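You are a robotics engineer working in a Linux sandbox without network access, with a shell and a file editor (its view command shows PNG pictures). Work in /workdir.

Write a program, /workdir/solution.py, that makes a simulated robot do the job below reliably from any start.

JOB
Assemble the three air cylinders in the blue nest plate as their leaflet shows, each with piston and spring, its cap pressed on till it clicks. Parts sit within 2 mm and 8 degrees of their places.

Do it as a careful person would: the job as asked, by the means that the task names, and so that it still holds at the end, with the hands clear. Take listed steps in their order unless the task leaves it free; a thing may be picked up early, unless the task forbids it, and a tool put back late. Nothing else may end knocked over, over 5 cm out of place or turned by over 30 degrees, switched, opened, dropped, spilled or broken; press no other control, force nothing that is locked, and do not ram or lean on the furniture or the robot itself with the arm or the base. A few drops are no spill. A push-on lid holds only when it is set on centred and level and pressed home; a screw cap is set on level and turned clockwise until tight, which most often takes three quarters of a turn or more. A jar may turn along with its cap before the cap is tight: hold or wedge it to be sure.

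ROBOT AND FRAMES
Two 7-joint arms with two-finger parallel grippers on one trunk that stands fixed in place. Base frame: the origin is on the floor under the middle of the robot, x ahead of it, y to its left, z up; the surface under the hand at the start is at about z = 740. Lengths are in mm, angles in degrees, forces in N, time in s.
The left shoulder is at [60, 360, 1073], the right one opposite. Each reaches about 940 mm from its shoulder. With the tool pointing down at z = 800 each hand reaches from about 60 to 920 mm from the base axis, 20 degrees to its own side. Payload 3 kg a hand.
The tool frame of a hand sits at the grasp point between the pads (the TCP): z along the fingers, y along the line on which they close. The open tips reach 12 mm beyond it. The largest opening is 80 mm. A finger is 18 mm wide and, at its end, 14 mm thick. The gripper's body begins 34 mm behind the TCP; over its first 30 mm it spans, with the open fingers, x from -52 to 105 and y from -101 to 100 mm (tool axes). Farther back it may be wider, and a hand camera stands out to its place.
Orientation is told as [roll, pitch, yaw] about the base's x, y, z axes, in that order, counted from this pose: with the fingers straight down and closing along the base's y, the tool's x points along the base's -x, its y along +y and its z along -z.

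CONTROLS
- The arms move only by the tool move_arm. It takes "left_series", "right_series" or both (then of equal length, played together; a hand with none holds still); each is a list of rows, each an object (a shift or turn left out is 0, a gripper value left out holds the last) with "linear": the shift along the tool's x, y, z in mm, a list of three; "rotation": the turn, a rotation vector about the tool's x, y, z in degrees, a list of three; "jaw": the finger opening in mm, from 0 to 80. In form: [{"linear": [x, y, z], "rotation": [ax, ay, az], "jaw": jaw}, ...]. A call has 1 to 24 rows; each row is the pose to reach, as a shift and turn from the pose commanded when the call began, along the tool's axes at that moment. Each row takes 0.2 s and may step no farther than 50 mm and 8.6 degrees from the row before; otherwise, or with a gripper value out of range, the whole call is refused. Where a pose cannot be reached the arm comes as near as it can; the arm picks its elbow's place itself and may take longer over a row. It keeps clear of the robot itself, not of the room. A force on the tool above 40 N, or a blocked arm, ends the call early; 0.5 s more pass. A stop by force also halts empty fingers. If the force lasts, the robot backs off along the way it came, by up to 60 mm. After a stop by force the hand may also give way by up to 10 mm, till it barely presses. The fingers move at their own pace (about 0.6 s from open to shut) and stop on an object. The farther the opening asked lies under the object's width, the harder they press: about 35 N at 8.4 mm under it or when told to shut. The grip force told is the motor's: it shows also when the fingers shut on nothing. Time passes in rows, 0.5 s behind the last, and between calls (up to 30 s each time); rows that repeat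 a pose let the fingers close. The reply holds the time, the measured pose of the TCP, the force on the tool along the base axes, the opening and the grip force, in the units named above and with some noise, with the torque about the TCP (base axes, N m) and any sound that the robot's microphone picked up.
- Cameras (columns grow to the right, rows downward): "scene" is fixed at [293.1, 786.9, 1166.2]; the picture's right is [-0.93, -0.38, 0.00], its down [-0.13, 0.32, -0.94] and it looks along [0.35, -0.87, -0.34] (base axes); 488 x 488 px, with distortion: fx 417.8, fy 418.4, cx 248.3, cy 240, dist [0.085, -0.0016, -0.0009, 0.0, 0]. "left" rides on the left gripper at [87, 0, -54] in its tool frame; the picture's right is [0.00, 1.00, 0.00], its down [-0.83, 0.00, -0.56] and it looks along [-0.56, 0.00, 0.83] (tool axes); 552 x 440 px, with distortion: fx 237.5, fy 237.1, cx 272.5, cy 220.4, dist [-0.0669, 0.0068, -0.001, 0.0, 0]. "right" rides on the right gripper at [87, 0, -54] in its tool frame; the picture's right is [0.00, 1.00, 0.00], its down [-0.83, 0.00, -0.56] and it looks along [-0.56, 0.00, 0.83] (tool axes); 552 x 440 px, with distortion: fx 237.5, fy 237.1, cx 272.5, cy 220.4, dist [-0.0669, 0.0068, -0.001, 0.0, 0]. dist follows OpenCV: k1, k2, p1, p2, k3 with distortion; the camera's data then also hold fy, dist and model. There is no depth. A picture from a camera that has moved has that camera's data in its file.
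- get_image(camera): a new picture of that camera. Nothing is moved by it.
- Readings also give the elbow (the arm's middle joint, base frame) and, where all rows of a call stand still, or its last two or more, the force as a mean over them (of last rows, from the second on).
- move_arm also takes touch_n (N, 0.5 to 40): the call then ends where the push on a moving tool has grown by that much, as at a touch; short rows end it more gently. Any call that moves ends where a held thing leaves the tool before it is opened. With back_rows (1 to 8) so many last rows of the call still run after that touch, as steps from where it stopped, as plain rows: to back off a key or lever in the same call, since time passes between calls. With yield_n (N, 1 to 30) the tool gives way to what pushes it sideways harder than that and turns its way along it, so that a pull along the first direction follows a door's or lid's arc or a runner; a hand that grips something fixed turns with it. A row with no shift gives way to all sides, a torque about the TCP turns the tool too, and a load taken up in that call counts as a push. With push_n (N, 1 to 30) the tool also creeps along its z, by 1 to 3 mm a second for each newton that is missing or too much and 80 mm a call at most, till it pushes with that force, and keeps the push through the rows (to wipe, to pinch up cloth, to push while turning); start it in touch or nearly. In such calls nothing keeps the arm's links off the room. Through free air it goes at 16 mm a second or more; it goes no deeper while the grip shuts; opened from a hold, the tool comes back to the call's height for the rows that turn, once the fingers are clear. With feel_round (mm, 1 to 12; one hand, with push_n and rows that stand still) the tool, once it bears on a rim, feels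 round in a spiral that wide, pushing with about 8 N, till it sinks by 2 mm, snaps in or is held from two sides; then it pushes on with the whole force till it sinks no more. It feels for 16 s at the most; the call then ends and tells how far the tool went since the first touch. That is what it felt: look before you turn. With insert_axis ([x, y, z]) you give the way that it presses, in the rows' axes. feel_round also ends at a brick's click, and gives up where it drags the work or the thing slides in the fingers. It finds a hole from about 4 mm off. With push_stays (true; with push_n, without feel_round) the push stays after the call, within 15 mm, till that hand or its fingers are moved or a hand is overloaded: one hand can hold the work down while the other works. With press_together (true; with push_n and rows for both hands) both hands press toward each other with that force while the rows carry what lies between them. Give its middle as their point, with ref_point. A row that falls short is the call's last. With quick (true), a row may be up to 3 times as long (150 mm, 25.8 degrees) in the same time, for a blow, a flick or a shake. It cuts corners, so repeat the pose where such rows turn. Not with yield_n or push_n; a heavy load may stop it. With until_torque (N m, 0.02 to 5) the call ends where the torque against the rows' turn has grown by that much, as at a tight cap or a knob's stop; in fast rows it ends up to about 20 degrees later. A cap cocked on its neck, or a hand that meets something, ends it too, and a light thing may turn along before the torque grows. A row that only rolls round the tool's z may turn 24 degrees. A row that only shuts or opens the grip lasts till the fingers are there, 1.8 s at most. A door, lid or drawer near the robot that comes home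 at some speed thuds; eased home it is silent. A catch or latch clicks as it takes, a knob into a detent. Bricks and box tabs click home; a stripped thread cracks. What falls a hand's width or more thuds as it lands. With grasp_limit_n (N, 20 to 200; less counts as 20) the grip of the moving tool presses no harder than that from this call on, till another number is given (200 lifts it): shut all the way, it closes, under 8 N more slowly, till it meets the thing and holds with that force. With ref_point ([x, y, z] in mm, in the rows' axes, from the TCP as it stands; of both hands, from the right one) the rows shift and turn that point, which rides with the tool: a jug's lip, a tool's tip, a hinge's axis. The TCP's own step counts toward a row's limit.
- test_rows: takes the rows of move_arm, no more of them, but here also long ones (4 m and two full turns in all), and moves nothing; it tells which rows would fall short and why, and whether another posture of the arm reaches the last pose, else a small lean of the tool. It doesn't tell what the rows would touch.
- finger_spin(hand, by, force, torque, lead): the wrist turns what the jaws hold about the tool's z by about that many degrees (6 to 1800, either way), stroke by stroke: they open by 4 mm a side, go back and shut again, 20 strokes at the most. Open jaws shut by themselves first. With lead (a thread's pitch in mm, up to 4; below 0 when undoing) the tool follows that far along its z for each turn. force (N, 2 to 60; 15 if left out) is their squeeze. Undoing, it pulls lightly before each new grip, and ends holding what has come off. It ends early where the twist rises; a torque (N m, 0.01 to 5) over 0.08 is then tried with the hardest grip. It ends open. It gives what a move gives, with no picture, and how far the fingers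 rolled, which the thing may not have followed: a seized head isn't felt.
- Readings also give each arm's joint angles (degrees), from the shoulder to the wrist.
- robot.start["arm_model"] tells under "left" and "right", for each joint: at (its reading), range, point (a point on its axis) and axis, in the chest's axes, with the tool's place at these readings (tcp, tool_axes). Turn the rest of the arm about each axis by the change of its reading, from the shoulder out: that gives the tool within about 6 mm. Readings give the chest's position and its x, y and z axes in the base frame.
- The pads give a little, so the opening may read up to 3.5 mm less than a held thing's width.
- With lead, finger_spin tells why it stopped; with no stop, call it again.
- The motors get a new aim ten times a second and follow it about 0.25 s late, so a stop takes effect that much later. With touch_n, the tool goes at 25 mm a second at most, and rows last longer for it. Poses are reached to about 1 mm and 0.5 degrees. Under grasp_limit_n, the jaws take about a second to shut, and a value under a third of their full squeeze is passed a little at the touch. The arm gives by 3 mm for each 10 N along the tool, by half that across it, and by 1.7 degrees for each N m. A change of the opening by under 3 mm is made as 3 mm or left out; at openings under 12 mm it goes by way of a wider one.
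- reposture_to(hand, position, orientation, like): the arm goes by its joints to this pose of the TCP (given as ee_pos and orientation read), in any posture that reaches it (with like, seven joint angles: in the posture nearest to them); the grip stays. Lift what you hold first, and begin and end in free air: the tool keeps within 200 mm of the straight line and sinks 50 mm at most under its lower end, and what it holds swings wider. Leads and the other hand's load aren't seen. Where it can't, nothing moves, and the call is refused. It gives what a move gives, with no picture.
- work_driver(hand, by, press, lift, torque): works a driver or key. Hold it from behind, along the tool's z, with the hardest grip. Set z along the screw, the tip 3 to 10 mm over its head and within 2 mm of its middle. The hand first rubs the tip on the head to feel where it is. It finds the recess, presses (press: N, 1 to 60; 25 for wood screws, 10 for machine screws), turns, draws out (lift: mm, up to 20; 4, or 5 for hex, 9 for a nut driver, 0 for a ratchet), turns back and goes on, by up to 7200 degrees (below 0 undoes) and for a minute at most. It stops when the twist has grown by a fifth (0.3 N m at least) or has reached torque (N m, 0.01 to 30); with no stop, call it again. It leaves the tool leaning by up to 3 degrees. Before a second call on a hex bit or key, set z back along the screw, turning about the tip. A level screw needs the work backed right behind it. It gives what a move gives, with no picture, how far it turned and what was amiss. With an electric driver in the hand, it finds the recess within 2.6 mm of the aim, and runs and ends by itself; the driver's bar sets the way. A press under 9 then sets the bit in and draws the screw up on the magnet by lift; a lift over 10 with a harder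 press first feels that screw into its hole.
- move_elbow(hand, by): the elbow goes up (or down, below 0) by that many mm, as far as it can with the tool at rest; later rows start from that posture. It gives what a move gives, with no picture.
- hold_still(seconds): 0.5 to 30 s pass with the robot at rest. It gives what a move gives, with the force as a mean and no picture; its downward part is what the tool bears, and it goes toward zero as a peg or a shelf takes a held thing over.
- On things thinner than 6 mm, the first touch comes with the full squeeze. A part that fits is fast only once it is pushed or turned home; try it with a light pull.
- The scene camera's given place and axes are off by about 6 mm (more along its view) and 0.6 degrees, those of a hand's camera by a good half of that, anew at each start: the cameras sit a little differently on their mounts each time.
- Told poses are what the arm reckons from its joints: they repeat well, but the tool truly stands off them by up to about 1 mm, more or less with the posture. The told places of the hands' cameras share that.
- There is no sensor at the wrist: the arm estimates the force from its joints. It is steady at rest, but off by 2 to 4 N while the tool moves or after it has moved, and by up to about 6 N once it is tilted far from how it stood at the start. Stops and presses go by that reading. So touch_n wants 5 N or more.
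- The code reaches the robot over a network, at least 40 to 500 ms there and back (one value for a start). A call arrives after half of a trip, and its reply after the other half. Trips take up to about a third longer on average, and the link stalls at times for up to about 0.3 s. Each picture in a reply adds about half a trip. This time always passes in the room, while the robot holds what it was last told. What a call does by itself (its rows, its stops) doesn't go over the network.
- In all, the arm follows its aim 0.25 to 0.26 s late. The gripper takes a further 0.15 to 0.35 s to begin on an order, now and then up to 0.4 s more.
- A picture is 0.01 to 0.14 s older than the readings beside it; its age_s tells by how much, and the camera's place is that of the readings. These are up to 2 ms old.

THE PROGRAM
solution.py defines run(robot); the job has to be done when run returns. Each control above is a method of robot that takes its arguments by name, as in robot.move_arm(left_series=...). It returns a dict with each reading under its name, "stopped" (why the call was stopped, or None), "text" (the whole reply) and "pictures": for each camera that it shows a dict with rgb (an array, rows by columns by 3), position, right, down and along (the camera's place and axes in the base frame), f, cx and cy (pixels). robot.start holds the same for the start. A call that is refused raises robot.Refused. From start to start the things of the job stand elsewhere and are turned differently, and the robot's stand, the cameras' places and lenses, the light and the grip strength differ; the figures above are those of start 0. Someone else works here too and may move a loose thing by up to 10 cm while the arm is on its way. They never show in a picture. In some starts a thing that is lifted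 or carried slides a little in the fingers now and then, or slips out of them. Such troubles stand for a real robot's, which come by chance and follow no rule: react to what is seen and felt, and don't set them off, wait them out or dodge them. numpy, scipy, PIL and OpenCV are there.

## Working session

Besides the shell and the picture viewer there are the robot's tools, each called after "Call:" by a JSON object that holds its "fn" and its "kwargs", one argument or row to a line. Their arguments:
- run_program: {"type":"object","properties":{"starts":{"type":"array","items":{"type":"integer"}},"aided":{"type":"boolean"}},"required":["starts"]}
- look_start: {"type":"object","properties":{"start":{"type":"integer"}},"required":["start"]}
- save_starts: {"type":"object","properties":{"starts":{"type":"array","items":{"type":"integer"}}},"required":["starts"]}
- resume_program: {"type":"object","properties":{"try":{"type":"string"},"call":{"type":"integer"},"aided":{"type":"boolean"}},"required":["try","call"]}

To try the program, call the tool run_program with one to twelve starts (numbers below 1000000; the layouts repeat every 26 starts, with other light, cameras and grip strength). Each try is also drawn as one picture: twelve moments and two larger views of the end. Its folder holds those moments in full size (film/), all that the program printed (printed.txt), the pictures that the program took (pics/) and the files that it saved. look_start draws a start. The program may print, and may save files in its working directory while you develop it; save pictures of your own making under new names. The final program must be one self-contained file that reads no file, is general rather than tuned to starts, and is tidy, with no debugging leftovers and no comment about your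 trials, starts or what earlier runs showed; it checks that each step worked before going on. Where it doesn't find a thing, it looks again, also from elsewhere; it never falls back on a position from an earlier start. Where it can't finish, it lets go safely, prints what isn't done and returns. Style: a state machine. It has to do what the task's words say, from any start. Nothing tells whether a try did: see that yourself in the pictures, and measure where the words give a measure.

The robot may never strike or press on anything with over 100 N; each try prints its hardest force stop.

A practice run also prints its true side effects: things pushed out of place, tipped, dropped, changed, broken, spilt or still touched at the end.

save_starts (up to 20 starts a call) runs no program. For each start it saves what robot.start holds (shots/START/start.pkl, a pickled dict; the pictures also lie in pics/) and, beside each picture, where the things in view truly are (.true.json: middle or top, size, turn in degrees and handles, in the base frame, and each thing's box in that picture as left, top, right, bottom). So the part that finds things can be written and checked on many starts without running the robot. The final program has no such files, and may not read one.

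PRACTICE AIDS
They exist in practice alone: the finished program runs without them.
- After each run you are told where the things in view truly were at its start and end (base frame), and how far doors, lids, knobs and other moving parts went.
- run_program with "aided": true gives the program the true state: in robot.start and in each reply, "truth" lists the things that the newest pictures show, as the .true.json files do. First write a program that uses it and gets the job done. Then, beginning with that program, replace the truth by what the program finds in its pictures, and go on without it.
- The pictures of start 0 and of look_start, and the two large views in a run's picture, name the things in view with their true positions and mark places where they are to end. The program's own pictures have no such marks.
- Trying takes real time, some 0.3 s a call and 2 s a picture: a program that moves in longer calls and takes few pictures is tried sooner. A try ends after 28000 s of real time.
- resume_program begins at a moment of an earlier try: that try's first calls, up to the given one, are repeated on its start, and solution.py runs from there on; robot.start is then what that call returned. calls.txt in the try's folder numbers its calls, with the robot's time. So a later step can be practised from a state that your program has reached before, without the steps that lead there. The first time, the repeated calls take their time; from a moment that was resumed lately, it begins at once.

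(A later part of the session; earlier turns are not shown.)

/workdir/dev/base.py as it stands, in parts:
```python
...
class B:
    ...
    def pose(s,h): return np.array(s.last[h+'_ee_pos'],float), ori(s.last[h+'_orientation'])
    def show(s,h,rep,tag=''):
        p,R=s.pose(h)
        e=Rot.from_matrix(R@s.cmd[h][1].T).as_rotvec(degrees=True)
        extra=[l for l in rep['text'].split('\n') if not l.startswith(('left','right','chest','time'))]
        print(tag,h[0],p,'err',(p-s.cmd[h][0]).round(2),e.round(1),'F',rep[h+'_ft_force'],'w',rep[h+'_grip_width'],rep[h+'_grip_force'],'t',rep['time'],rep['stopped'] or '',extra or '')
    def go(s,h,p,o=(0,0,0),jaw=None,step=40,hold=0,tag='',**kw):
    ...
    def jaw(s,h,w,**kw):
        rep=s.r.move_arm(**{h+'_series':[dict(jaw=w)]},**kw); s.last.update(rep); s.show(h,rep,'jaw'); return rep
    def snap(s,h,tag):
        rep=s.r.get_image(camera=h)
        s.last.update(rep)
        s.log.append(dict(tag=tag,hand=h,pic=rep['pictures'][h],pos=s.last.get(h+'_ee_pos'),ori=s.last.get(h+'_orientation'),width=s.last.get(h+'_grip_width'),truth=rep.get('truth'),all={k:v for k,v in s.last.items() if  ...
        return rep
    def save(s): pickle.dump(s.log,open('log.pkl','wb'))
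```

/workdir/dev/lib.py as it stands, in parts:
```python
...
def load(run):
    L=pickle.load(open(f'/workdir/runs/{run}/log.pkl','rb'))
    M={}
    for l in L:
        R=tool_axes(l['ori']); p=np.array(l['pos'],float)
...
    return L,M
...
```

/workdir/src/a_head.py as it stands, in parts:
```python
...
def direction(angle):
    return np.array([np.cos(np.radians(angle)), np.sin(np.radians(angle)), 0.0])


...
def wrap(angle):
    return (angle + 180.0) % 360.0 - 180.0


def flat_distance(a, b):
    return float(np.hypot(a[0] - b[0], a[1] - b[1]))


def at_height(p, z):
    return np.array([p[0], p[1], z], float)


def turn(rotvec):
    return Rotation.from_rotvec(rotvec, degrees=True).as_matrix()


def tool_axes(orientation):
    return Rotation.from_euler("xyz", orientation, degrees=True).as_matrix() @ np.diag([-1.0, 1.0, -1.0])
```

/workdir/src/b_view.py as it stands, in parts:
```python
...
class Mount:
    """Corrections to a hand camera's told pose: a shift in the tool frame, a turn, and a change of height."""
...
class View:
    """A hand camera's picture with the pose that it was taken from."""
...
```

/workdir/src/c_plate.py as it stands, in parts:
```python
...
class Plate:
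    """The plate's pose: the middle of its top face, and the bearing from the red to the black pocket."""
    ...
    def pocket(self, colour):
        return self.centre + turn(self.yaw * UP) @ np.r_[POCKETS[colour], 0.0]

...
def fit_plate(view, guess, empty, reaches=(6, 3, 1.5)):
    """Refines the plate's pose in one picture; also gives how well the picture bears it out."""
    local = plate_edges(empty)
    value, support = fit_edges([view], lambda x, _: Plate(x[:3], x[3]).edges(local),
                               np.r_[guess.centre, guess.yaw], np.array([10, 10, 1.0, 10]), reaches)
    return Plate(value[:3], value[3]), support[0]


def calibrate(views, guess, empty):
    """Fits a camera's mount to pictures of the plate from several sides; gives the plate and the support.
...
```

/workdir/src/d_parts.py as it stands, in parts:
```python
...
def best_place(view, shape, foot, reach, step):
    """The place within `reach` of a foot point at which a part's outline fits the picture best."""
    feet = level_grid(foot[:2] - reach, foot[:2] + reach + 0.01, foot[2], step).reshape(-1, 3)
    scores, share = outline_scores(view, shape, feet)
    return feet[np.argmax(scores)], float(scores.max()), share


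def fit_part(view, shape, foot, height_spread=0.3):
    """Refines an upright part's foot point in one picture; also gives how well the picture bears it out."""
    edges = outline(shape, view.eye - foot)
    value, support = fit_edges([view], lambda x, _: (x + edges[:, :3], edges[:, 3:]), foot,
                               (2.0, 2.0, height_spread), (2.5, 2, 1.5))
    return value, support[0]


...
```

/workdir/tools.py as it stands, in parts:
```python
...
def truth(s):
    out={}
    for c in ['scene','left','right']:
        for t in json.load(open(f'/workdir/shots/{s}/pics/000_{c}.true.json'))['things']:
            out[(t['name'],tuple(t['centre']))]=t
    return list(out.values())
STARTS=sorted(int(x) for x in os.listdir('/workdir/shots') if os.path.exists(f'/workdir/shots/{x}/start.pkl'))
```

```bash
cd /workdir; cat src/c_plate.py src/d_parts.py
```

```text
# ---------------------------------------------------------------- the nest plate

PLATE_HALF = np.array([96.0, 38.0])
PLATE_TOP = TABLE + 18.0
POCKET_RADIUS = 20.4
POCKET_FLOOR = PLATE_TOP - 8.0
POCKETS = {"red": (-62.0, 5.0), "silver": (0.0, 5.0), "black": (62.0, 5.0)}
LABEL = (-93.4, -36.15, 93.4, -19.9)
RED_MARK = (-89.0, -32.9, -77.7, -23.2)
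BLACK_MARK = (35.1, -32.8, 46.5, -23.3)


def box_edges(x0, y0, x1, y1, step):
    corners = np.array([(x0, y0, 0), (x1, y0, 0), (x1, y1, 0), (x0, y1, 0)], float)
    rows = []
    for a, b in zip(corners, np.roll(corners, -1, 0)):
        length = np.linalg.norm(b - a)
        way = (b - a) / length
        rows += [np.r_[a + s * way, way] for s in np.linspace(2, length - 2, max(4, int(length / step)))]
    return np.array(rows)


def ring_edges(centre, radius, angles):
    out = np.stack([np.cos(np.radians(angles)), np.sin(np.radians(angles)), 0.0 * angles], -1)
    return np.hstack([centre + radius * out, np.cross(UP, out)])


@dataclass
class Plate:
    """The plate's pose: the middle of its top face, and the bearing from the red to the black pocket."""
    centre: np.ndarray
    yaw: float

    def pocket(self, colour):
        return self.centre + turn(self.yaw * UP) @ np.r_[POCKETS[colour], 0.0]

    def local(self, points):
        return (points - self.centre) @ turn(self.yaw * UP)

    def gap(self, points):
        """How far points lie outside the plate, seen from above."""
        return np.linalg.norm(np.maximum(np.abs(self.local(points)[..., :2]) - PLATE_HALF, 0), axis=-1)

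    def edges(self, local):
        axes = turn(self.yaw * UP)
        return self.centre + local[:, :3] @ axes.T, local[:, 3:] @ axes.T


def plate_edges(empty):
    """The edges of the plate's top face in its own frame, with the rims of the empty pockets."""
    edges = [box_edges(*LABEL, 4), box_edges(*RED_MARK, 3), box_edges(*BLACK_MARK, 3)]
    edges += [ring_edges(np.r_[POCKETS[c], 0.0], POCKET_RADIUS, np.arange(0.0, 360, 9)) for c in empty]
    return np.vstack(edges)


def label_pattern(yaw, step):
    """How the plate's label and the blue around it look from above, and the mask of both."""
    grid = level_grid((-106, -106), (106.1, 106.1), 0.0, step) @ turn(yaw * UP)

    def inside(x0, y0, x1, y1):
        return (grid[..., 0] > x0) & (grid[..., 0] < x1) & (grid[..., 1] > y0) & (grid[..., 1] < y1)

    pattern = np.empty(grid.shape, np.float32)
    pattern[:] = (65, 90, 115)
    pattern[inside(*LABEL)] = (220, 215, 205)
    for x0, x1 in ((-74, -47), (-13, 24), (49, 87)):
        pattern[inside(x0, -32, x1, -24)] = (140, 137, 130)
    pattern[inside(*RED_MARK)] = (210, 60, 45)
    pattern[inside(*BLACK_MARK)] = (45, 45, 45)
    return cv2.GaussianBlur(pattern, (0, 0), 0.8), inside(-96, -39, 96, -13).astype(np.float32)


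def seek_plate(views, low, high):
    """Finds the plate by its label within a rectangle of the table; gives None if it isn't there."""
    step = 3.0
    grid = level_grid(np.array(low) - 106, np.array(high) + 106, PLATE_TOP, step)
    total, weights = np.zeros(grid.shape, np.float32), np.full(grid.shape[:2], 1e-9, np.float32)
    for view in views:
        uv = view.project(grid)
        steepness = (view.eye[2] - PLATE_TOP) / np.linalg.norm(grid - view.eye, axis=-1)
        weight = view.sees(uv) * steepness ** 16
        total += sample(cv2.GaussianBlur(view.rgb, (0, 0), 1.2), uv) * weight[..., None]
        weights += weight
    mosaic = total / weights[..., None] + np.random.default_rng(0).normal(0, 4, grid.shape).astype(np.float32)
    matches = []
    for yaw in np.arange(-180.0, 180.0, 3.0):
        pattern, mask = label_pattern(yaw, step)
        score = np.nan_to_num(cv2.matchTemplate(mosaic, pattern, cv2.TM_CCOEFF_NORMED, mask=mask))
        _, best, _, (column, row) = cv2.minMaxLoc(score)
        matches.append((best, yaw, grid[row, column] + [106, 106, 0]))
    best, yaw, centre = max(matches, key=lambda match: match[0])
    return (Plate(centre, yaw) if best > 0.55 else None), best


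def fit_plate(view, guess, empty, reaches=(6, 3, 1.5)):
    """Refines the plate's pose in one picture; also gives how well the picture bears it out."""
    local = plate_edges(empty)
    value, support = fit_edges([view], lambda x, _: Plate(x[:3], x[3]).edges(local),
                               np.r_[guess.centre, guess.yaw], np.array([10, 10, 1.0, 10]), reaches)
    return Plate(value[:3], value[3]), support[0]


def calibrate(views, guess, empty):
    """Fits a camera's mount to pictures of the plate from several sides; gives the plate and the support.

    Each picture may be a little off by itself, as the arm's reckoning is.
    """
    mount, local = views[0].mount, plate_edges(empty)

    def model(x, k):
        mount.value = x[:7]
        own = x[10 + 4 * k:14 + 4 * k]
        return Plate(at_height(x[7:9], PLATE_TOP) + own[:3], x[9] + own[3]).edges(local)

    value = np.r_[np.zeros(7), guess.centre[:2], guess.yaw, np.zeros(4 * len(views))]
    spread = np.r_[4, 4, 4, 0.4, 0.4, 0.4, 1, 10, 10, 10, np.tile([0.25, 0.25, 0.25, 0.15], len(views))]
    value, support = fit_edges(views, model, value, spread, (12, 12, 8, 5, 3, 2, 1.5))
    mount.value = value[:7]
    steady = np.abs(value[10:]).max() < 1.5
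    return Plate(at_height(value[7:9], PLATE_TOP), value[9]), support * steady


# ---------------------------------------------------------------- the parts

@dataclass(frozen=True)
class Shape:
    """A round part that stands upright, as its edges show it. Heights count from its foot."""
    radius: float
    height: float
    rings: tuple        # (radius, height, first angle, last angle); 0 degrees points away from the camera
    walls: tuple        # (radius, lowest, highest)
    rod: float = 0.0    # the radius of a rod that hides part of the first ring


HOUSING = Shape(20.0, 25.0, ((19.8, 24.8, -180, 180), (13.6, 24.8, -180, 180)), ((20.0, 3, 23),))
CAP = Shape(20.0, 12.0, ((19.8, 11.8, -180, 180), (4.5, 12.0, -180, 180)), ())
WHITE_PISTON = Shape(10.0, 38.0, ((10.0, 6.0, -180, 180), (2.9, 38.0, -80, 80)), ((4.0, 9, 35),), 4.0)
BRASS_PISTON = Shape(8.0, 38.0, ((8.0, 6.0, -180, 180), (2.9, 38.0, -80, 80)), ((4.0, 9, 35),), 4.0)
SPRING = Shape(6.4, 11.5, ((6.2, 11.0, -100, 100), (4.6, 11.0, 100, 260), (6.2, 0.8, 110, 250)), ((6.2, 1, 11),))
SHAPES = {"red": HOUSING, "silver": HOUSING, "black": HOUSING, "white": WHITE_PISTON, "brass": BRASS_PISTON,
          "spring": SPRING, "cap": CAP}


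def outline(shape, toward):
    """The edges that a camera sees of an upright part, from its foot; `toward` leads from there to the camera."""
    away, reach = bearing(-toward), max(np.hypot(*toward[:2]), 1e-3)
    edges = []
    for k, (radius, z, first, last) in enumerate(shape.rings):
        count = max(6, int((last - first) / 360 * (12 + 2.4 * radius)))
        ring = ring_edges(z * UP, radius, away + first + (np.arange(count) + 0.5) * (last - first) / count)
        if k == 0 and shape.rod:
            beyond, beside = (ring[:, :3] @ direction(away + a) for a in (0, 90))
            shadow = shape.rod + 1 + reach * (shape.height - z) / (toward[2] - shape.height)
            ring = ring[(beyond < 0) | (np.abs(beside) > shape.rod + 1.5) | (beyond > shadow)]
        edges.append(ring)
    for radius, low, high in shape.walls:
        if reach > radius + 2:
            count = int(min((high - low) * reach / np.linalg.norm(toward) / 1.6, 14))
            for side in (-1, 1):
                foot = radius * direction(away + 180 + side * np.degrees(np.arccos(radius / reach)))
                edges += [np.r_[foot + z * UP, UP][None] for z in np.linspace(low, high, count)]
    return np.vstack(edges)


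def outline_scores(view, shape, feet):
    """How well the picture's edges follow a part's outline at each of some nearby places (-1 to 1).

    Also gives the share of the outline that is in view.
    """
    middle = feet.mean(0)
    edges = outline(shape, view.eye - middle)
    _, normal = edge_pixels(view, middle + edges[:, :3], edges[:, 3:])
    doubled = np.stack([normal[:, 0] ** 2 - normal[:, 1] ** 2, 2 * normal[:, 0] * normal[:, 1]], -1)
    uv = view.project(feet[:, None] + edges[:, :3])
    seen = view.sees(uv)
    fit = np.sum(sample(view.grain, uv) * doubled, -1) * seen
    return fit.sum(1) / np.maximum(seen.sum(1), 0.6 * len(edges)), seen.mean()


def best_place(view, shape, foot, reach, step):
    """The place within `reach` of a foot point at which a part's outline fits the picture best."""
    feet = level_grid(foot[:2] - reach, foot[:2] + reach + 0.01, foot[2], step).reshape(-1, 3)
    scores, share = outline_scores(view, shape, feet)
    return feet[np.argmax(scores)], float(scores.max()), share


def fit_part(view, shape, foot, height_spread=0.3):
    """Refines an upright part's foot point in one picture; also gives how well the picture bears it out."""
    edges = outline(shape, view.eye - foot)
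    value, support = fit_edges([view], lambda x, _: (x + edges[:, :3], edges[:, 3:]), foot,
                               (2.0, 2.0, height_spread), (2.5, 2, 1.5))
    return value, support[0]


def ring_kernel(radii, step):
    """Two kernels that add up how far an edge field runs around a centre at these radii."""
    size = int(max(radii) / step) + 3
    y, x = np.mgrid[-size:size + 1, -size:size + 1] * step
    ring = sum(np.exp(-0.5 * ((np.hypot(x, y) - r) / (0.6 * step)) ** 2) / r for r in radii)
    angle = 2 * np.arctan2(y, x)
    return [(ring * wave(angle) / ring.sum()).astype(np.float32) for wave in (np.cos, np.sin)]


def round_spots(view, shape, low, high):
    """Foot points at which the picture shows circles like a part's."""
    step = 1.0
    z = shape.rings[0][1]
    grid = level_grid(np.maximum(low, view.eye[:2] - 260) - 25, np.minimum(high, view.eye[:2] + 260) + 25,
                      TABLE + z, step)
    if min(grid.shape[:2]) < 50:
        return []
    uv = view.project(grid)
    image = np.log(sample(view.smooth, uv) + 25)
    edges = edge_field(cv2.GaussianBlur(image, (0, 0), 0.7), 0.022) * view.sees(uv)[..., None]
    radii = [ring[0] for ring in shape.rings if abs(ring[1] - z) < 1]
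    score = sum(cv2.filter2D(edges[..., k], -1, kernel) for k, kernel in enumerate(ring_kernel(radii, step)))
    peaks = (score > 0.33) & (score >= cv2.dilate(score, np.ones((9, 9), np.uint8)))
    return [at_height(p, TABLE) for p in grid[peaks]]
```

```bash
cd /workdir; cat dev/lib.py dev/base.py dev/t_det.py dev/t_det2.py dev/t_mounts.py; cat solution.py | tail -60
```

```text
import glob,pickle,os,time
_src=''.join(open(f).read() for f in sorted(glob.glob('/workdir/src/[a-e]_*.py')))
exec(compile(_src,'src','exec'))
def load(run):
    L=pickle.load(open(f'/workdir/runs/{run}/log.pkl','rb'))
    M={}
    for l in L:
        R=tool_axes(l['ori']); p=np.array(l['pos'],float)
        if l['hand'] not in M: M[l['hand']]=Mount()
        l['view']=View(l['pic'],R,l['width'],M[l['hand']])
    return L,M
RUNS=sorted(f.split('/')[-2] for f in glob.glob('/workdir/runs/007_*/log.pkl'))
np.set_printoptions(precision=2,suppress=True,linewidth=200)
NAME={'red cylinder housing':'red','silver cylinder housing':'silver','black cylinder housing':'black','white piston':'white','small brass piston':'brass','return spring':'spring','blue end cap':'cap'}
def loadc(run):
    L,M=load(run); m=pickle.load(open('/workdir/dev/mounts.pkl','rb'))[run]
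    for h in M: M[h].value=m[h]
    return L,M
import numpy as np, time, pickle
from scipy.spatial.transform import Rotation as Rot
R0=np.diag([-1.,1.,-1.])
def ori(o): return Rot.from_euler('xyz',o,degrees=True).as_matrix()@R0
class B:
    def __init__(s,robot):
        s.r=robot; s.last=dict(robot.start); s.log=[]
        s.cmd={h:s.pose(h) for h in ('left','right')}
    def pose(s,h): return np.array(s.last[h+'_ee_pos'],float), ori(s.last[h+'_orientation'])
    def show(s,h,rep,tag=''):
        p,R=s.pose(h)
        e=Rot.from_matrix(R@s.cmd[h][1].T).as_rotvec(degrees=True)
        extra=[l for l in rep['text'].split('\n') if not l.startswith(('left','right','chest','time'))]
        print(tag,h[0],p,'err',(p-s.cmd[h][0]).round(2),e.round(1),'F',rep[h+'_ft_force'],'w',rep[h+'_grip_width'],rep[h+'_grip_force'],'t',rep['time'],rep['stopped'] or '',extra or '')
    def go(s,h,p,o=(0,0,0),jaw=None,step=40,hold=0,tag='',**kw):
        R=ori(o); p=np.array(p,float)
        while True:
            p0,Rc=s.cmd[h]
            d=Rc.T@(p-p0); w=Rot.from_matrix(Rc.T@R).as_rotvec(degrees=True)
            n=int(max(1,np.ceil(np.linalg.norm(d)/step),np.ceil(np.linalg.norm(w)/8)))
            m=min(n,24-hold)
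            rows=[dict(linear=(d*(i+1)/n).tolist(),rotation=(w*(i+1)/n).tolist()) for i in range(m)]
            rows+= [dict(rows[-1]) for _ in range(hold)]
            if jaw is not None:
                for r in rows: r['jaw']=jaw
            rep=s.r.move_arm(**{h+'_series':rows},**kw); s.last.update(rep)
            s.cmd[h]=(p0+Rc@d*m/n, Rc@Rot.from_rotvec(w*m/n,degrees=True).as_matrix())
            s.show(h,rep,tag)
            if rep['stopped'] or 'push_n' in kw: s.cmd[h]=s.pose(h)
            if m==n or rep['stopped']: return rep
    def jaw(s,h,w,**kw):
        rep=s.r.move_arm(**{h+'_series':[dict(jaw=w)]},**kw); s.last.update(rep); s.show(h,rep,'jaw'); return rep
    def snap(s,h,tag):
        rep=s.r.get_image(camera=h)
        s.last.update(rep)
        s.log.append(dict(tag=tag,hand=h,pic=rep['pictures'][h],pos=s.last.get(h+'_ee_pos'),ori=s.last.get(h+'_orientation'),width=s.last.get(h+'_grip_width'),truth=rep.get('truth'),all={k:v for k,v in s.last.items() if k.startswith(('left','right'))}))
        return rep
    def save(s): pickle.dump(s.log,open('log.pkl','wb'))
from lib import *
import collections
G={'housing':HOUSING,'cap':CAP,'white':WHITE_PISTON,'brass':BRASS_PISTON,'spring':SPRING}
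out=[]
for run in RUNS:
    L,M=loadc(run)
    S=[l for l in L if l['tag']=='survey']
    T={}
    for l in S:
        for t in l['truth']: T[(t['name'],tuple(t['centre']))]=t
    T=list(T.values())
    t0=time.time(); line=run
    for g,sh in G.items():
        spots=[]
        for l in S:
            for p in round_spots(l['view'],sh,np.array([300,-520]),np.array([900,640])):
                if all(flat_distance(p,q)>4 for q in spots): spots.append(p)
        tr=[t for t in T if SHAPES.get(NAME.get(t['name'])) is sh]
        miss=[t['centre'] for t in tr if min([flat_distance(t['centre'],q) for q in spots]+[99])>4]
        line+=f' {g}:{len(spots)} {miss or ""}'
        for p in spots:
            near=min(T,key=lambda t:flat_distance(t['centre'],p)); d=flat_distance(near['centre'],p)
            sc=[]
            for k,l in enumerate(S):
                v=l['view']
                if flat_distance(v.eye,p)>250 or not v.sees(v.project(p+8*UP)): continue
                q,s,share=best_place(v,sh,p,3,.75)
                if share>.8: sc.append((s,k,q,flat_distance(v.eye,p)))
            out.append((run,g,p,near['name'],d,sc))
    print(line,'%.1fs'%(time.time()-t0))
pickle.dump(out,open('/tmp/det.pkl','wb'))
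from lib import *
G={'housing':HOUSING,'cap':CAP,'white':WHITE_PISTON,'brass':BRASS_PISTON,'spring':SPRING}
out=pickle.load(open('/tmp/det.pkl','rb'))
for g,sh in G.items():
    pos=[];neg=[]
    for run,gg,p,name,d,sc in out:
        if gg!=g or not sc: continue
        s=np.sort([x[0] for x in sc])[::-1]
        val=np.mean(s[:3]) if len(s)>1 else s[0]*.85
        if d<4 and SHAPES.get(NAME.get(name)) is sh: pos.append((round(val,2),len(s),round(s[0],2)))
        else: neg.append((round(val,2),len(s),run[-2:],name[:10],int(d),p[:2].astype(int).tolist()))
    pos.sort(); neg.sort(reverse=True)
    print(g,'POS',[tuple(map(float,p)) for p in pos[:10]])
    print('   NEG',[(float(n[0]),)+n[1:] for n in neg[:10]])
    n2=[n for n in neg if n[4]>25]
    print('   far',[(float(n[0]),)+n[1:3]+n[5:] for n in n2[:10]])
from lib import *
out={}
loc=plate_edges(POCKETS)
NAME={'red cylinder housing':'red','silver cylinder housing':'silver','black cylinder housing':'black','white piston':'white','small brass piston':'brass','return spring':'spring','blue end cap':'cap'}
for run in RUNS:
    L,M=load(run)
    tr=[t_ for l in L for t_ in l['truth'] if 'nest' in t_['name']][-1]
    pl=Plate(at_height(tr['centre'],PLATE_TOP),tr['yaw'])
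    for h in M:
        cv=[l['view'] for l in L if l['tag']=='cal' and l['hand']==h]
        sv=[l['view'] for l in L if l['tag']=='survey' and l['hand']==h and l['view'].sees(l['view'].project(pl.edges(loc)[0])).mean()>.7 and flat_distance(l['view'].eye,pl.centre)<230]
        if cv:
            t=time.time()
            p2,sup=calibrate(cv+sv,pl,POCKETS); pl=p2
            print(run,h,M[h].value,p2.centre-tr['centre'],'%.2f'%(p2.yaw-tr['yaw']),sup,'%.1f'%(time.time()-t))
        else:
            from scipy.optimize import least_squares
            obs=[]
            for l in L:
                if l['hand']!=h: continue
                for t in l['truth']:
                    k=NAME.get(t['name'])
                    if k in('red','cap','black','silver','white','brass'):
                        f=at_height(t['centre'],TABLE); v=l['view']
                        if flat_distance(f,v.eye)>200: continue
                        g,sc,sh=best_place(v,SHAPES[k],f,12,1.)
                        if sh>.9 and sc>.65: obs.append((v,f+SHAPES[k].height*UP,v.project(g+SHAPES[k].height*UP)))
            def res(x):
                M[h].value=np.r_[x,0]
                return np.r_[np.concatenate([v.project(P)-uv for v,P,uv in obs]),x/[4,4,4,.3,.3,.3]]
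            x=least_squares(res,np.zeros(6),loss='soft_l1').x; res(x); print(run,h,'anchored',x,len(obs))
    out[run]={h:M[h].value for h in M}
pickle.dump(out,open('mounts.pkl','wb'))
        print(tag,h[0],p,'err',(p-s.cmd[h][0]).round(2),e.round(1),'F',rep[h+'_ft_force'],'w',rep[h+'_grip_width'],rep[h+'_grip_force'],'t',rep['time'],rep['stopped'] or '',extra or '')
    def go(s,h,p,o=(0,0,0),jaw=None,step=40,hold=0,tag='',**kw):
        R=ori(o); p=np.array(p,float)
        while True:
            p0,Rc=s.cmd[h]
            d=Rc.T@(p-p0); w=Rot.from_matrix(Rc.T@R).as_rotvec(degrees=True)
            n=int(max(1,np.ceil(np.linalg.norm(d)/step),np.ceil(np.linalg.norm(w)/8)))
            m=min(n,24-hold)
            rows=[dict(linear=(d*(i+1)/n).tolist(),rotation=(w*(i+1)/n).tolist()) for i in range(m)]
            rows+= [dict(rows[-1]) for _ in range(hold)]
            if jaw is not None:
                for r in rows: r['jaw']=jaw
            rep=s.r.move_arm(**{h+'_series':rows},**kw); s.last.update(rep)
            s.cmd[h]=(p0+Rc@d*m/n, Rc@Rot.from_rotvec(w*m/n,degrees=True).as_matrix())
            s.show(h,rep,tag)
            if rep['stopped'] or 'push_n' in kw: s.cmd[h]=s.pose(h)
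            if m==n or rep['stopped']: return rep
    def jaw(s,h,w,**kw):
        rep=s.r.move_arm(**{h+'_series':[dict(jaw=w)]},**kw); s.last.update(rep); s.show(h,rep,'jaw'); return rep
    def snap(s,h,tag):
        rep=s.r.get_image(camera=h)
        s.last.update(rep)
        s.log.append(dict(tag=tag,hand=h,pic=rep['pictures'][h],pos=s.last.get(h+'_ee_pos'),ori=s.last.get(h+'_orientation'),width=s.last.get(h+'_grip_width'),truth=rep.get('truth'),all={k:v for k,v in s.last.items() if k.startswith(('left','right'))}))
        return rep
    def save(s): pickle.dump(s.log,open('log.pkl','wb'))
SH={'left':np.array([60,360.]),'right':np.array([60,-360.])}
PARK={'left':[330,560,960],'right':[330,-560,960]}
def run(robot):
    b=B(robot); b.show=lambda *a,**k:None
    known={}
    def upd(rep):
        pass
    things=[]
    b.go('right',[450,-380,960])
    for h,ys in (('left',(470,300,130)),('right',(-40,-210,-380))):
        for i,y in enumerate(ys):
            for x in (450,600,750)[::1 if i%2==0 else -1]:
                b.go(h,[x,y,890]); rep=b.snap(h,'survey')
                for t in rep['truth']:
                    if not any(t['name']==u['name'] and t['centre']==u['centre'] for u in things): things.append(t)
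        b.go(h,PARK[h])
    plate=[t for t in things if 'nest' in t['name']][-1]
    parts=[t for t in things if any(k in t['name'] for k in ['housing','piston','spring','end cap'])]
    for h in ('left','right'):
        def near(t): return np.linalg.norm(np.array(t['centre'][:2])-SH[h])
        def other(t): return np.linalg.norm(np.array(t['centre'][:2])-SH[h]*[1,-1])
        c=np.array(plate['centre'][:2])
        if near(plate)<740:
            for yaw,z,dx in ((0,860,0),(75,850,20),(0,815,30),(-75,850,20)):
                a=np.radians(yaw); q=c+dx*np.array([np.cos(a),np.sin(a)])
                b.go(h,[*q,z],(0,0,yaw)); b.snap(h,'cal')
        for t in parts:
            if near(t)>other(t): continue
            c=np.array(t['centre'][:2]); d=c-SH[h]; a=np.arctan2(d[1],d[0]); u=d/np.linalg.norm(d)
            for dx,z in ((45,815),(-25,805)):
                dx=min(dx,785-near(t),(800-c[0])/u[0] if c[0]>740 else 100)
                if z==805 and dx<-25: dx-=30
                b.go(h,[*(c+dx*u),z],(0,0,np.degrees(a))); b.snap(h,'close '+t['name'])
        b.go(h,PARK[h])
    b.save()
```

View /workdir/start0/pics/000_scene.png

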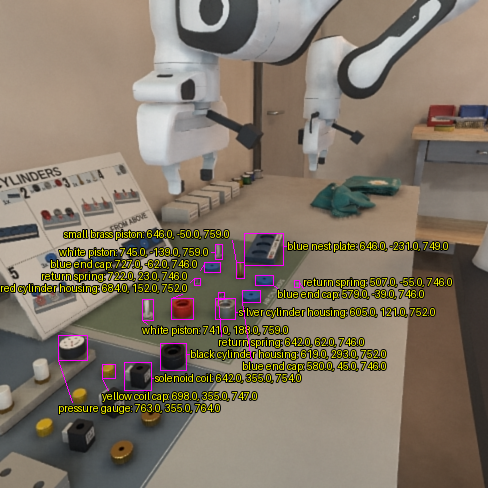

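```bash
cd /workdir; cat tools.py; python3 -c "
from tools import *
import numpy as np
for s in STARTS:
    T=truth(s)
    P=[t for t in T if any(k in t['name'] for k in ['housing','piston','spring','end cap','nest'])]
    dl=max(np.hypot(t['centre'][0]-60,t['centre'][1]-360) for t in P); dr=max(np.hypot(t['centre'][0]-60,t['centre'][1]+360) for t in P)
    print(s,len(P),int(dl),int(dr))
print(truth(1)[0])
"
```

```text
import json,glob,pickle,numpy as np,os
def truth(s):
    out={}
    for c in ['scene','left','right']:
        for t in json.load(open(f'/workdir/shots/{s}/pics/000_{c}.true.json'))['things']:
            out[(t['name'],tuple(t['centre']))]=t
    return list(out.values())
STARTS=sorted(int(x) for x in os.listdir('/workdir/shots') if os.path.exists(f'/workdir/shots/{x}/start.pkl'))
0 13 847 874
1 13 928 857
2 13 740 949
4 13 838 1066
5 13 715 951
6 13 804 980
7 13 832 960
8 13 710 994
9 13 912 1004
10 13 783 927
11 13 876 935
12 13 718 961
14 13 994 880
15 13 876 1012
16 13 705 1081
17 13 784 1023
18 13 846 806
19 13 875 790
20 13 720 982
21 13 978 943
22 13 825 888
23 13 819 1066
24 13 881 903
25 13 830 867
29 13 823 1027
{'name': 'blue nest plate', 'centre': [427.0, -93.0, 749.0], 'size': [192.0, 76.0, 18.0], 'yaw': -88.0, 'tilt': 0, 'foot_top_z': [740.0, 758.0], 'box': [445, 87, 568, 157]}
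```

```bash
cd /workdir; python3 -c "
from tools import *
for s in (8,):
    for t in truth(s): print(t['name'],t['centre'],t['yaw'])
"
cat > dev/x1.py <<'EOF'
NAME={'red cylinder housing':'red','silver cylinder housing':'silver','black cylinder housing':'black','white piston':'white','small brass piston':'brass','return spring':'spring','blue end cap':'cap'}
np.set_printoptions(precision=2,suppress=True,linewidth=200)
def run(robot):
    b=B(robot); show=b.show; quiet=lambda *a,**k:None; b.show=quiet
    h='left'; M=Mount()
    b.go('right',[330,-560,960])
    def look(tag):
        rep=b.snap(h,tag); l=b.log[-1]
        return View(l['pic'],tool_axes(l['ori']),l['width'],M),rep['truth']
    T=robot.start['truth']
    tr=[t for t in T if 'nest' in t['name']][0]
    pl=Plate(at_height(tr['centre'],PLATE_TOP),tr['yaw'])
    vs=[]
    for yaw,pitch,z,dx,dy in ((0,0,860,0,0),(70,0,850,20,0),(0,0,850,20,70),(0,22,850,10,0),(0,0,815,30,0),(0,-22,860,60,0),(0,0,850,20,-70),(-70,0,850,20,0)):
        q=pl.centre+turn(yaw*UP)@[dx,dy,0]
        b.go(h,at_height(q,z),(0,pitch,yaw),hold=1); v,T=look('cal'); vs.append(v)
    tr=[t for t in T if 'nest' in t['name']][0]
    pl,sup=calibrate(vs,Plate(at_height(tr['centre'],PLATE_TOP),tr['yaw']),POCKETS); print('cal',M.value,pl,sup)
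    T={}
    for l in b.log:
        for t in l['truth']+robot.start['truth']: T[(t['name'],tuple(t['centre']))]=t
    parts=[(NAME[t['name']],at_height(t['centre'],TABLE)) for t in T.values() if t['name'] in NAME]
    print(len(parts))
    def bias(v): return v.tcp-np.array(b.last[h+'_ee_pos'])
    def pick(kind,z,jaw,yaw,**kw):
        i=[k for k,p in parts].index(kind); _,f=parts.pop(i)
        b.go(h,at_height(b.cmd[h][0],860),(0,0,yaw))
        b.go(h,at_height(f+45*direction(yaw),860),(0,0,yaw),jaw=80)
        b.go(h,at_height(f+45*direction(yaw),815),(0,0,yaw),hold=2)
        v,_=look('close '+kind); g,s,_=best_place(v,SHAPES[kind],f,5,.5); g,sup=fit_part(v,SHAPES[kind],g); o=bias(v)
        print(kind,g-f,s,sup,'bias',o)
        b.go(h,at_height(g,815)-o,(0,0,yaw),jaw=jaw); b.go(h,at_height(g,z)-o,(0,0,yaw),hold=2,step=15)
        look('before '+kind)
        b.show=show; b.jaw(h,0,**kw); b.show=quiet
        look('held '+kind)
        b.go(h,at_height(g,850)-o,(0,0,yaw),hold=1); look('lifted '+kind)
        print(' width',b.last[h+'_grip_width'],b.last[h+'_grip_force'])
    def place(colour,z0,z1,yaw,empty,opening,**kw):
        c=pl.pocket(colour)
        b.go(h,at_height(c,850),(0,0,yaw)); b.go(h,at_height(c,z0+15),(0,0,yaw),hold=2)
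        v,_=look('over '+colour); p2,s=fit_plate(v,pl,empty); o=bias(v); print(' plate',p2.centre-pl.centre,p2.yaw-pl.yaw,s)
        c=p2.pocket(colour)
        b.go(h,at_height(c,z0)-o,(0,0,yaw),hold=2)
        b.show=show; rep=b.go(h,at_height(c,z1)-o,(0,0,yaw),step=2,touch_n=6,tag='touch'); b.show=quiet
        rep=robot.hold_still(seconds=.5); b.last.update(rep); print(' z',np.array(rep[h+'_ee_pos'])+o-c*[1,1,0],rep[h+'_ft_force'])
        look('placed '+colour)
        b.jaw(h,opening); look('released '+colour)
        b.go(h,at_height(c,830),(0,0,yaw)); v,T=look('after '+colour)
        print(' truth',[(t['name'],t['centre'],t['foot_top_z'],t['tilt']) for t in T if flat_distance(t['centre'],c)<15])
        return c,o
    yaw=wrap(pl.yaw); yaw=yaw if abs(yaw)<=90 else wrap(yaw+180)
    pick('red',762,60,0); place('red',785,762,yaw,POCKETS,56)
    pick('white',775,30,0); place('red',815,780,yaw,['silver','black'],24)
    pick('spring',754,30,0,grasp_limit_n=20); place('red',812,790,yaw,['silver','black'],24)
    pick('cap',758,60,0,grasp_limit_n=200); c,o=place('red',815,780,yaw,['silver','black'],56)
    b.go(h,at_height(c,815)-o,(0,0,yaw),jaw=14); b.show=show
    b.go(h,at_height(c,795)-o,(0,0,yaw),step=2,touch_n=6,tag='touch')
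    for n in (10,15,20,25,30):
        rep=robot.move_arm(left_series=[{}]*8,push_n=n); b.last.update(rep); b.show(h,rep,'push%d'%n)
    print(rep['text'])
    b.cmd[h]=b.pose(h)
    b.go(h,at_height(c,830),(0,0,yaw),jaw=80); v,T=look('done')
    print(' truth',[(t['name'],t['centre'],t['foot_top_z'],t['tilt']) for t in T if flat_distance(t['centre'],c)<15])
    b.go(h,at_height(c-50*direction(yaw),810),(0,0,yaw),jaw=80); v,T=look('done')
    b.save()
EOF
cat src/[a-d]_*.py dev/base.py dev/x1.py > solution.py
```

```text
blue nest plate [498.0, 93.0, 749.0] 105.0
red cylinder housing [664.0, 268.0, 752.0] -67.0
white piston [594.0, 54.0, 759.0] 60.0
return spring [591.0, 117.0, 746.0] -168.0
silver cylinder housing [562.0, 284.0, 752.0] 99.0
white piston [546.0, -76.0, 759.0] -54.0
return spring [671.0, 51.0, 746.0] -88.0
black cylinder housing [619.0, 174.0, 752.0] -7.0
small brass piston [631.0, -56.0, 759.0] -110.0
return spring [738.0, 146.0, 746.0] -87.0
blue end cap [749.0, 255.0, 746.0] -175.0
blue end cap [768.0, 339.0, 746.0] -101.0
blue end cap [404.0, 302.0, 746.0] -87.0
solenoid coil [592.0, 456.0, 754.0] -85.0
brass thumb nut [528.0, 515.0, 747.0] 90.0
solenoid coil [592.0, 514.0, 754.0] -102.0
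```

Call:
{"fn": "run_program", "kwargs": {
  "starts": [8],
  "aided": true
}}

```text
start 8: the program ran to its end; ended at 148 s after 116 calls; force stops 0; side effects: none; picture: runs/008_start8/film.png
truly, at the start (base frame, mm): blue nest plate middle [498.0, 93.0, 749.0], turned 105.0 degrees; red cylinder housing middle [664.0, 268.0, 752.0], turned -67.0 degrees; white piston middle [594.0, 54.0, 759.0], turned 60.0 degrees; return spring middle [591.0, 117.0, 746.0], turned -168.0 degrees; silver cylinder housing middle [562.0, 284.0, 752.0], turned 99.0 degrees; white piston middle [546.0, -76.0, 759.0], turned -54.0 degrees; return spring middle [671.0, 51.0, 746.0], turned -88.0 degrees; black cylinder housing middle [619.0, 174.0, 752.0], turned -7.0 degrees; small brass piston middle [631.0, -56.0, 759.0], turned -110.0 degrees; return spring middle [738.0, 146.0, 746.0], turned -87.0 degrees; blue end cap middle [749.0, 255.0, 746.0], turned -175.0 degrees; blue end cap middle [768.0, 339.0, 746.0], turned -101.0 degrees; blue end cap middle [404.0, 302.0, 746.0], turned -87.0 degrees; solenoid coil middle [592.0, 456.0, 754.0], turned -85.0 degrees; brass thumb nut middle [528.0, 515.0, 747.0], turned 90.0 degrees; solenoid coil middle [592.0, 514.0, 754.0], turned -102.0 degrees
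truly, at the end (base frame, mm): blue nest plate middle [498.0, 93.0, 749.0], turned 105.0 degrees; red cylinder housing middle [509.0, 32.0, 762.0], turned -135.0 degrees; white piston middle [512.0, 27.0, 774.0], turned 21.0 degrees; return spring middle [508.0, 37.0, 774.0], turned 110.0 degrees; white piston middle [546.0, -76.0, 759.0], turned -54.0 degrees; return spring middle [671.0, 51.0, 746.0], turned -88.0 degrees; black cylinder housing middle [619.0, 174.0, 752.0], turned -7.0 degrees; small brass piston middle [631.0, -56.0, 759.0], turned -110.0 degrees; return spring middle [738.0, 146.0, 746.0], turned -87.0 degrees; blue end cap middle [513.0, 66.0, 769.0], turned 114.0 degrees; blue end cap middle [768.0, 339.0, 746.0], turned -101.0 degrees; blue end cap middle [404.0, 302.0, 746.0], turned -87.0 degrees; solenoid coil middle [592.0, 456.0, 754.0], turned -85.0 degrees; air cylinder leaflet middle [902.0, 90.0, 873.0], turned -90.0 degrees; brass thumb nut middle [528.0, 515.0, 747.0], turned 90.0 degrees; solenoid coil middle [592.0, 514.0, 754.0], turned -102.0 degrees
w 38.5 28.9 t 124.9 stopped in row 8 (left hand): the force on the tool changed by as much as was asked; the commanded pose now lies on the row's line, as far along as the tool got ["stopped in row 8 (left hand): the force on the tool changed by as much as was asked; the commanded pose now lies on the row's line, as far along as the tool got"]
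 z [  0.09  -0.39 805.26] [1.0, -1.6, 1.2]
 truth [('red cylinder housing', [510.0, 31.0, 762.0], [750.0, 775.0], 0), ('white piston', [507.0, 23.0, 774.0], [751.0, 797.0], 31), ('return spring', [510.0, 37.0, 774.0], [766.0, 783.0], 23)]
touch l [511.   33.8 795.8] err [-0.01  0.51 -0.14] [-0.2  0.3 -0. ] F [2.0, -0.2, 0.7] w 13.5 0.2 t 133.5  
push10 l [512.7  33.4 791.3] err [ 1.69  0.11 -4.64] [-0.2 -0.3 -0. ] F [2.4, 0.5, 9.1] w 14.4 2.5 t 135.8  
push15 l [514.3  32.6 789.1] err [ 3.29 -0.69 -6.84] [-0.4 -0.5 -0.1] F [5.3, 0.5, 13.7] w 16.2 7.7 t 138.1  
push20 l [513.3  32.7 787.5] err [ 2.29 -0.59 -8.44] [-0.1 -0.  -0.1] F [1.4, 4.6, 20.5] w 14.0 1.2 t 140.4  
push25 l [513.4  32.7 787.5] err [ 2.39 -0.59 -8.44] [-0.1 -0.  -0.1] F [-0.1, 5.9, 25.2] w 14.0 1.5 t 142.7  
push30 l [513.4  32.7 787.5] err [ 2.39 -0.59 -8.44] [-0.2 -0.1 -0.1] F [0.1, 6.0, 31.6] w 14.0 1.2 t 145.0  
time: 145.0
left_ee_pos: [513.4, 32.7, 787.5]
left_orientation: [0.1, -0.2, -74.5]
left_ft_force: [0.1, 6.0, 31.6]
left_mean force: [0.55, 5.69, 29.69]
left_wrist_torque: [0.07, 0.48, 0.1]
left_grip_width: 14.0
left_grip_force: 1.2
left_joint angles: [14.1, 32.4, 19.9, 123.3, -23.0, 27.6, -22.8]
left_elbow: [281.2, 275.9, 1297.8]
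right_ee_pos: [329.5, -560.0, 960.0]
right_orientation: [0.0, -0.1, 0.0]
right_ft_force: [0.7, 0.7, -0.3]
right_mean force: [0.59, 0.73, -0.39]
right_wrist_torque: [-0.11, 0.07, -0.02]
right_grip_width: 79.9
right_grip_force: 0.1
right_joint angles: [-16.3, -29.8, -22.9, 164.4, -16.0, 44.5, -24.9]
right_elbow: [-36.0, -365.0, 1384.9]
left joints allow a turn about the tool's z of: [210.0, -200.0]
chest position: [-0.6, 0.0, 1072.8]
chest axes: [[1.0, 0.0, 0.0006], [0.0, 1.0, -0.0001], [-0.0006, 0.0001, 1.0]]
 l [508.5  34.4 815.8] err [ -2.88   1.47 -14.2 ] [-0.  -0.   0.2] F [0.6, -0.6, 0.2] w 79.7 0.1 t 146.6  
 truth [('red cylinder housing', [509.0, 32.0, 762.0], [750.0, 775.0], 0), ('white piston', [512.0, 27.0, 774.0], [752.0, 796.0], 24), ('return spring', [508.0, 37.0, 774.0], [767.0, 782.0], 77)]
 l [495.7  82.  796.5] err [ -2.23   0.91 -13.5 ] [-0.1 -0.   0.2] F [0.0, -1.6, 1.7] w 79.7 0.1 t 148.0
```

```bash
cd /workdir; cut -c1-260 runs/008_start8/printed.txt | head -40
cat > dev/sheet.py <<'EOF'
import sys,pickle,cv2,numpy as np
def sheet(L,out,cols=4,crop=(150,100,400,330),scale=1.5):
    ims=[]
    for l in L:
        im=np.ascontiguousarray(l['pic']['rgb'][crop[1]:crop[3],crop[0]:crop[2],::-1])
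        im=cv2.resize(im,None,fx=scale,fy=scale,interpolation=cv2.INTER_CUBIC)
        cv2.putText(im,str(l['tag'])[:40],(3,14),0,.5,(0,255,255),1); ims.append(im)
    while len(ims)%cols: ims.append(ims[0]*0)
    cv2.imwrite(out,np.vstack([np.hstack(ims[i:i+cols]) for i in range(0,len(ims),cols)]))
if __name__=='__main__':
    L=pickle.load(open(sys.argv[1]+'/log.pkl','rb'))
    a,b=int(sys.argv[2]),int(sys.argv[3]); print(len(L))
    sheet(L[a:b],'/tmp/s.png')
EOF
python3 dev/sheet.py runs/008_start8 8 24
```

```text
cal [1.28 0.68 1.66 0.09 0.35 0.06 0.51] Plate(centre=array([499.33,  94.01, 758.  ]), yaw=np.float64(105.60223633756964)) [0.98 0.98 0.97 0.98 0.98 0.98 0.98 0.98]
12
red [0.79 2.01 0.27] 0.9359331421339987 0.9163517994923635 bias [ 0.59 -0.17 -1.14]
jaw l [664.3 270.  763. ] err [ 0.1  -0.18 -0.14] [-0.1  0.2  0. ] F [0.7, -1.2, 0.2] w 39.1 28.6 t 35.4  
 width 39.1 28.6
 plate [ 0.45 -0.02  0.02] -0.08141515286821743 0.8830184456687303
touch l [512.   33.6 780.7] err [ 0.5   0.18 17.71] [-0.2 -0.1  0.3] F [0.9, -0.2, 0.6] w 38.9 28.7 t 45.1 stopped in row 5 (left hand): the force on the tool changed by as much as was asked; the commanded pose now lies on the row's line, as far along as the t
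 z [  0.5    0.18 779.61] [0.9, 0.0, 0.8]
 truth [('red cylinder housing', [510.0, 32.0, 762.0], [750.0, 775.0], 0)]
white [1.54 1.97 0.12] 0.9259051869422411 0.9524061679840088 bias [ 0.5  -0.16 -1.15]
jaw l [594.7  55.4 776.1] err [-0.34 -0.73 -0.05] [ 0.1  0.1 -0.5] F [0.8, -0.2, -1.4] w 7.0 28.9 t 60.4  
 width 7.0 29.0
 plate [ 0.33 -0.04 -0.16] -0.017119319519295573 0.9858504756804436
touch l [510.6  32.7 805.5] err [-0.41 -0.62 24.5 ] [ 0.2  0.1 -0.4] F [1.1, 0.1, 0.5] w 6.8 28.7 t 70.1 stopped in row 7 (left hand): the force on the tool changed by as much as was asked; the commanded pose now lies on the row's line, as far along as the too
 z [ -0.31  -0.52 804.6 ] [1.2, 0.1, 0.5]
 truth [('red cylinder housing', [510.0, 31.0, 762.0], [750.0, 775.0], 0), ('white piston', [506.0, 24.0, 774.0], [751.0, 797.0], 30)]
spring [ 1.26  1.46 -0.01] 0.7927557735711316 0.5949682938425165 bias [ 0.49 -0.25 -0.59]
jaw l [591.9 118.6 755.2] err [ 0.13 -0.11  0.61] [ 0.  -0.2  0.1] F [0.1, -0.2, 1.4] w 11.9 17.4 t 87.4  
 width 11.9 17.2
 plate [ 0.38 -0.   -0.07] -0.05318953181320296 0.9865237328314012
touch l [510.8  33.3 791.7] err [-0.26  0.11  0.91] [-0.2  0.   0.4] F [0.3, 0.7, 1.6] w 11.9 16.9 t 98.1  
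 z [ -0.26   0.11 790.91] [0.5, 1.0, 1.7]
 truth [('red cylinder housing', [510.0, 31.0, 762.0], [750.0, 775.0], 0), ('white piston', [507.0, 23.0, 774.0], [751.0, 797.0], 31), ('return spring', [510.0, 37.0, 774.0], [766.0, 783.0], 24)]
cap [ 0.69  1.69 -0.15] 0.9668868790115995 0.8902842203776041 bias [ 0.31 -0.36 -0.85]
jaw l [748.9 257.5 759.9] err [-0.49  0.45  1.05] [ 0.1 -0.3  0.2] F [1.3, -1.3, -1.5] w 38.7 28.6 t 114.9  
 width 38.7 28.8
 plate [ 0.23 -0.01 -0.3 ] -0.042274339486809254 0.9861201389580015
touch l [511.1  32.9 806.1] err [ 0.09 -0.39 25.16] [ 0.2 -0.1 -0. ] F [1.0, -1.5, 1.4] w 38.5 28.9 t 124.9 stopped in row 8 (left hand): the force on the tool changed by as much as was asked; the commanded pose now lies on the row's line, as far along as the 
 z [  0.09  -0.39 805.26] [1.0, -1.6, 1.2]
 truth [('red cylinder housing', [510.0, 31.0, 762.0], [750.0, 775.0], 0), ('white piston', [507.0, 23.0, 774.0], [751.0, 797.0], 31), ('return spring', [510.0, 37.0, 774.0], [766.0, 783.0], 23)]
touch l [511.   33.8 795.8] err [-0.01  0.51 -0.14] [-0.2  0.3 -0. ] F [2.0, -0.2, 0.7] w 13.5 0.2 t 133.5  
push10 l [512.7  33.4 791.3] err [ 1.69  0.11 -4.64] [-0.2 -0.3 -0. ] F [2.4, 0.5, 9.1] w 14.4 2.5 t 135.8  
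push15 l [514.3  32.6 789.1] err [ 3.29 -0.69 -6.84] [-0.4 -0.5 -0.1] F [5.3, 0.5, 13.7] w 16.2 7.7 t 138.1  
push20 l [513.3  32.7 787.5] err [ 2.29 -0.59 -8.44] [-0.1 -0.  -0.1] F [1.4, 4.6, 20.5] w 14.0 1.2 t 140.4  
push25 l [513.4  32.7 787.5] err [ 2.39 -0.59 -8.44] [-0.1 -0.  -0.1] F [-0.1, 5.9, 25.2] w 14.0 1.5 t 142.7  
push30 l [513.4  32.7 787.5] err [ 2.39 -0.59 -8.44] [-0.2 -0.1 -0.1] F [0.1, 6.0, 31.6] w 14.0 1.2 t 145.0  
time: 145.0
left_ee_pos: [513.4, 32.7, 787.5]
left_orientation: [0.1, -0.2, -74.5]
left_ft_force: [0.1, 6.0, 31.6]
42
```

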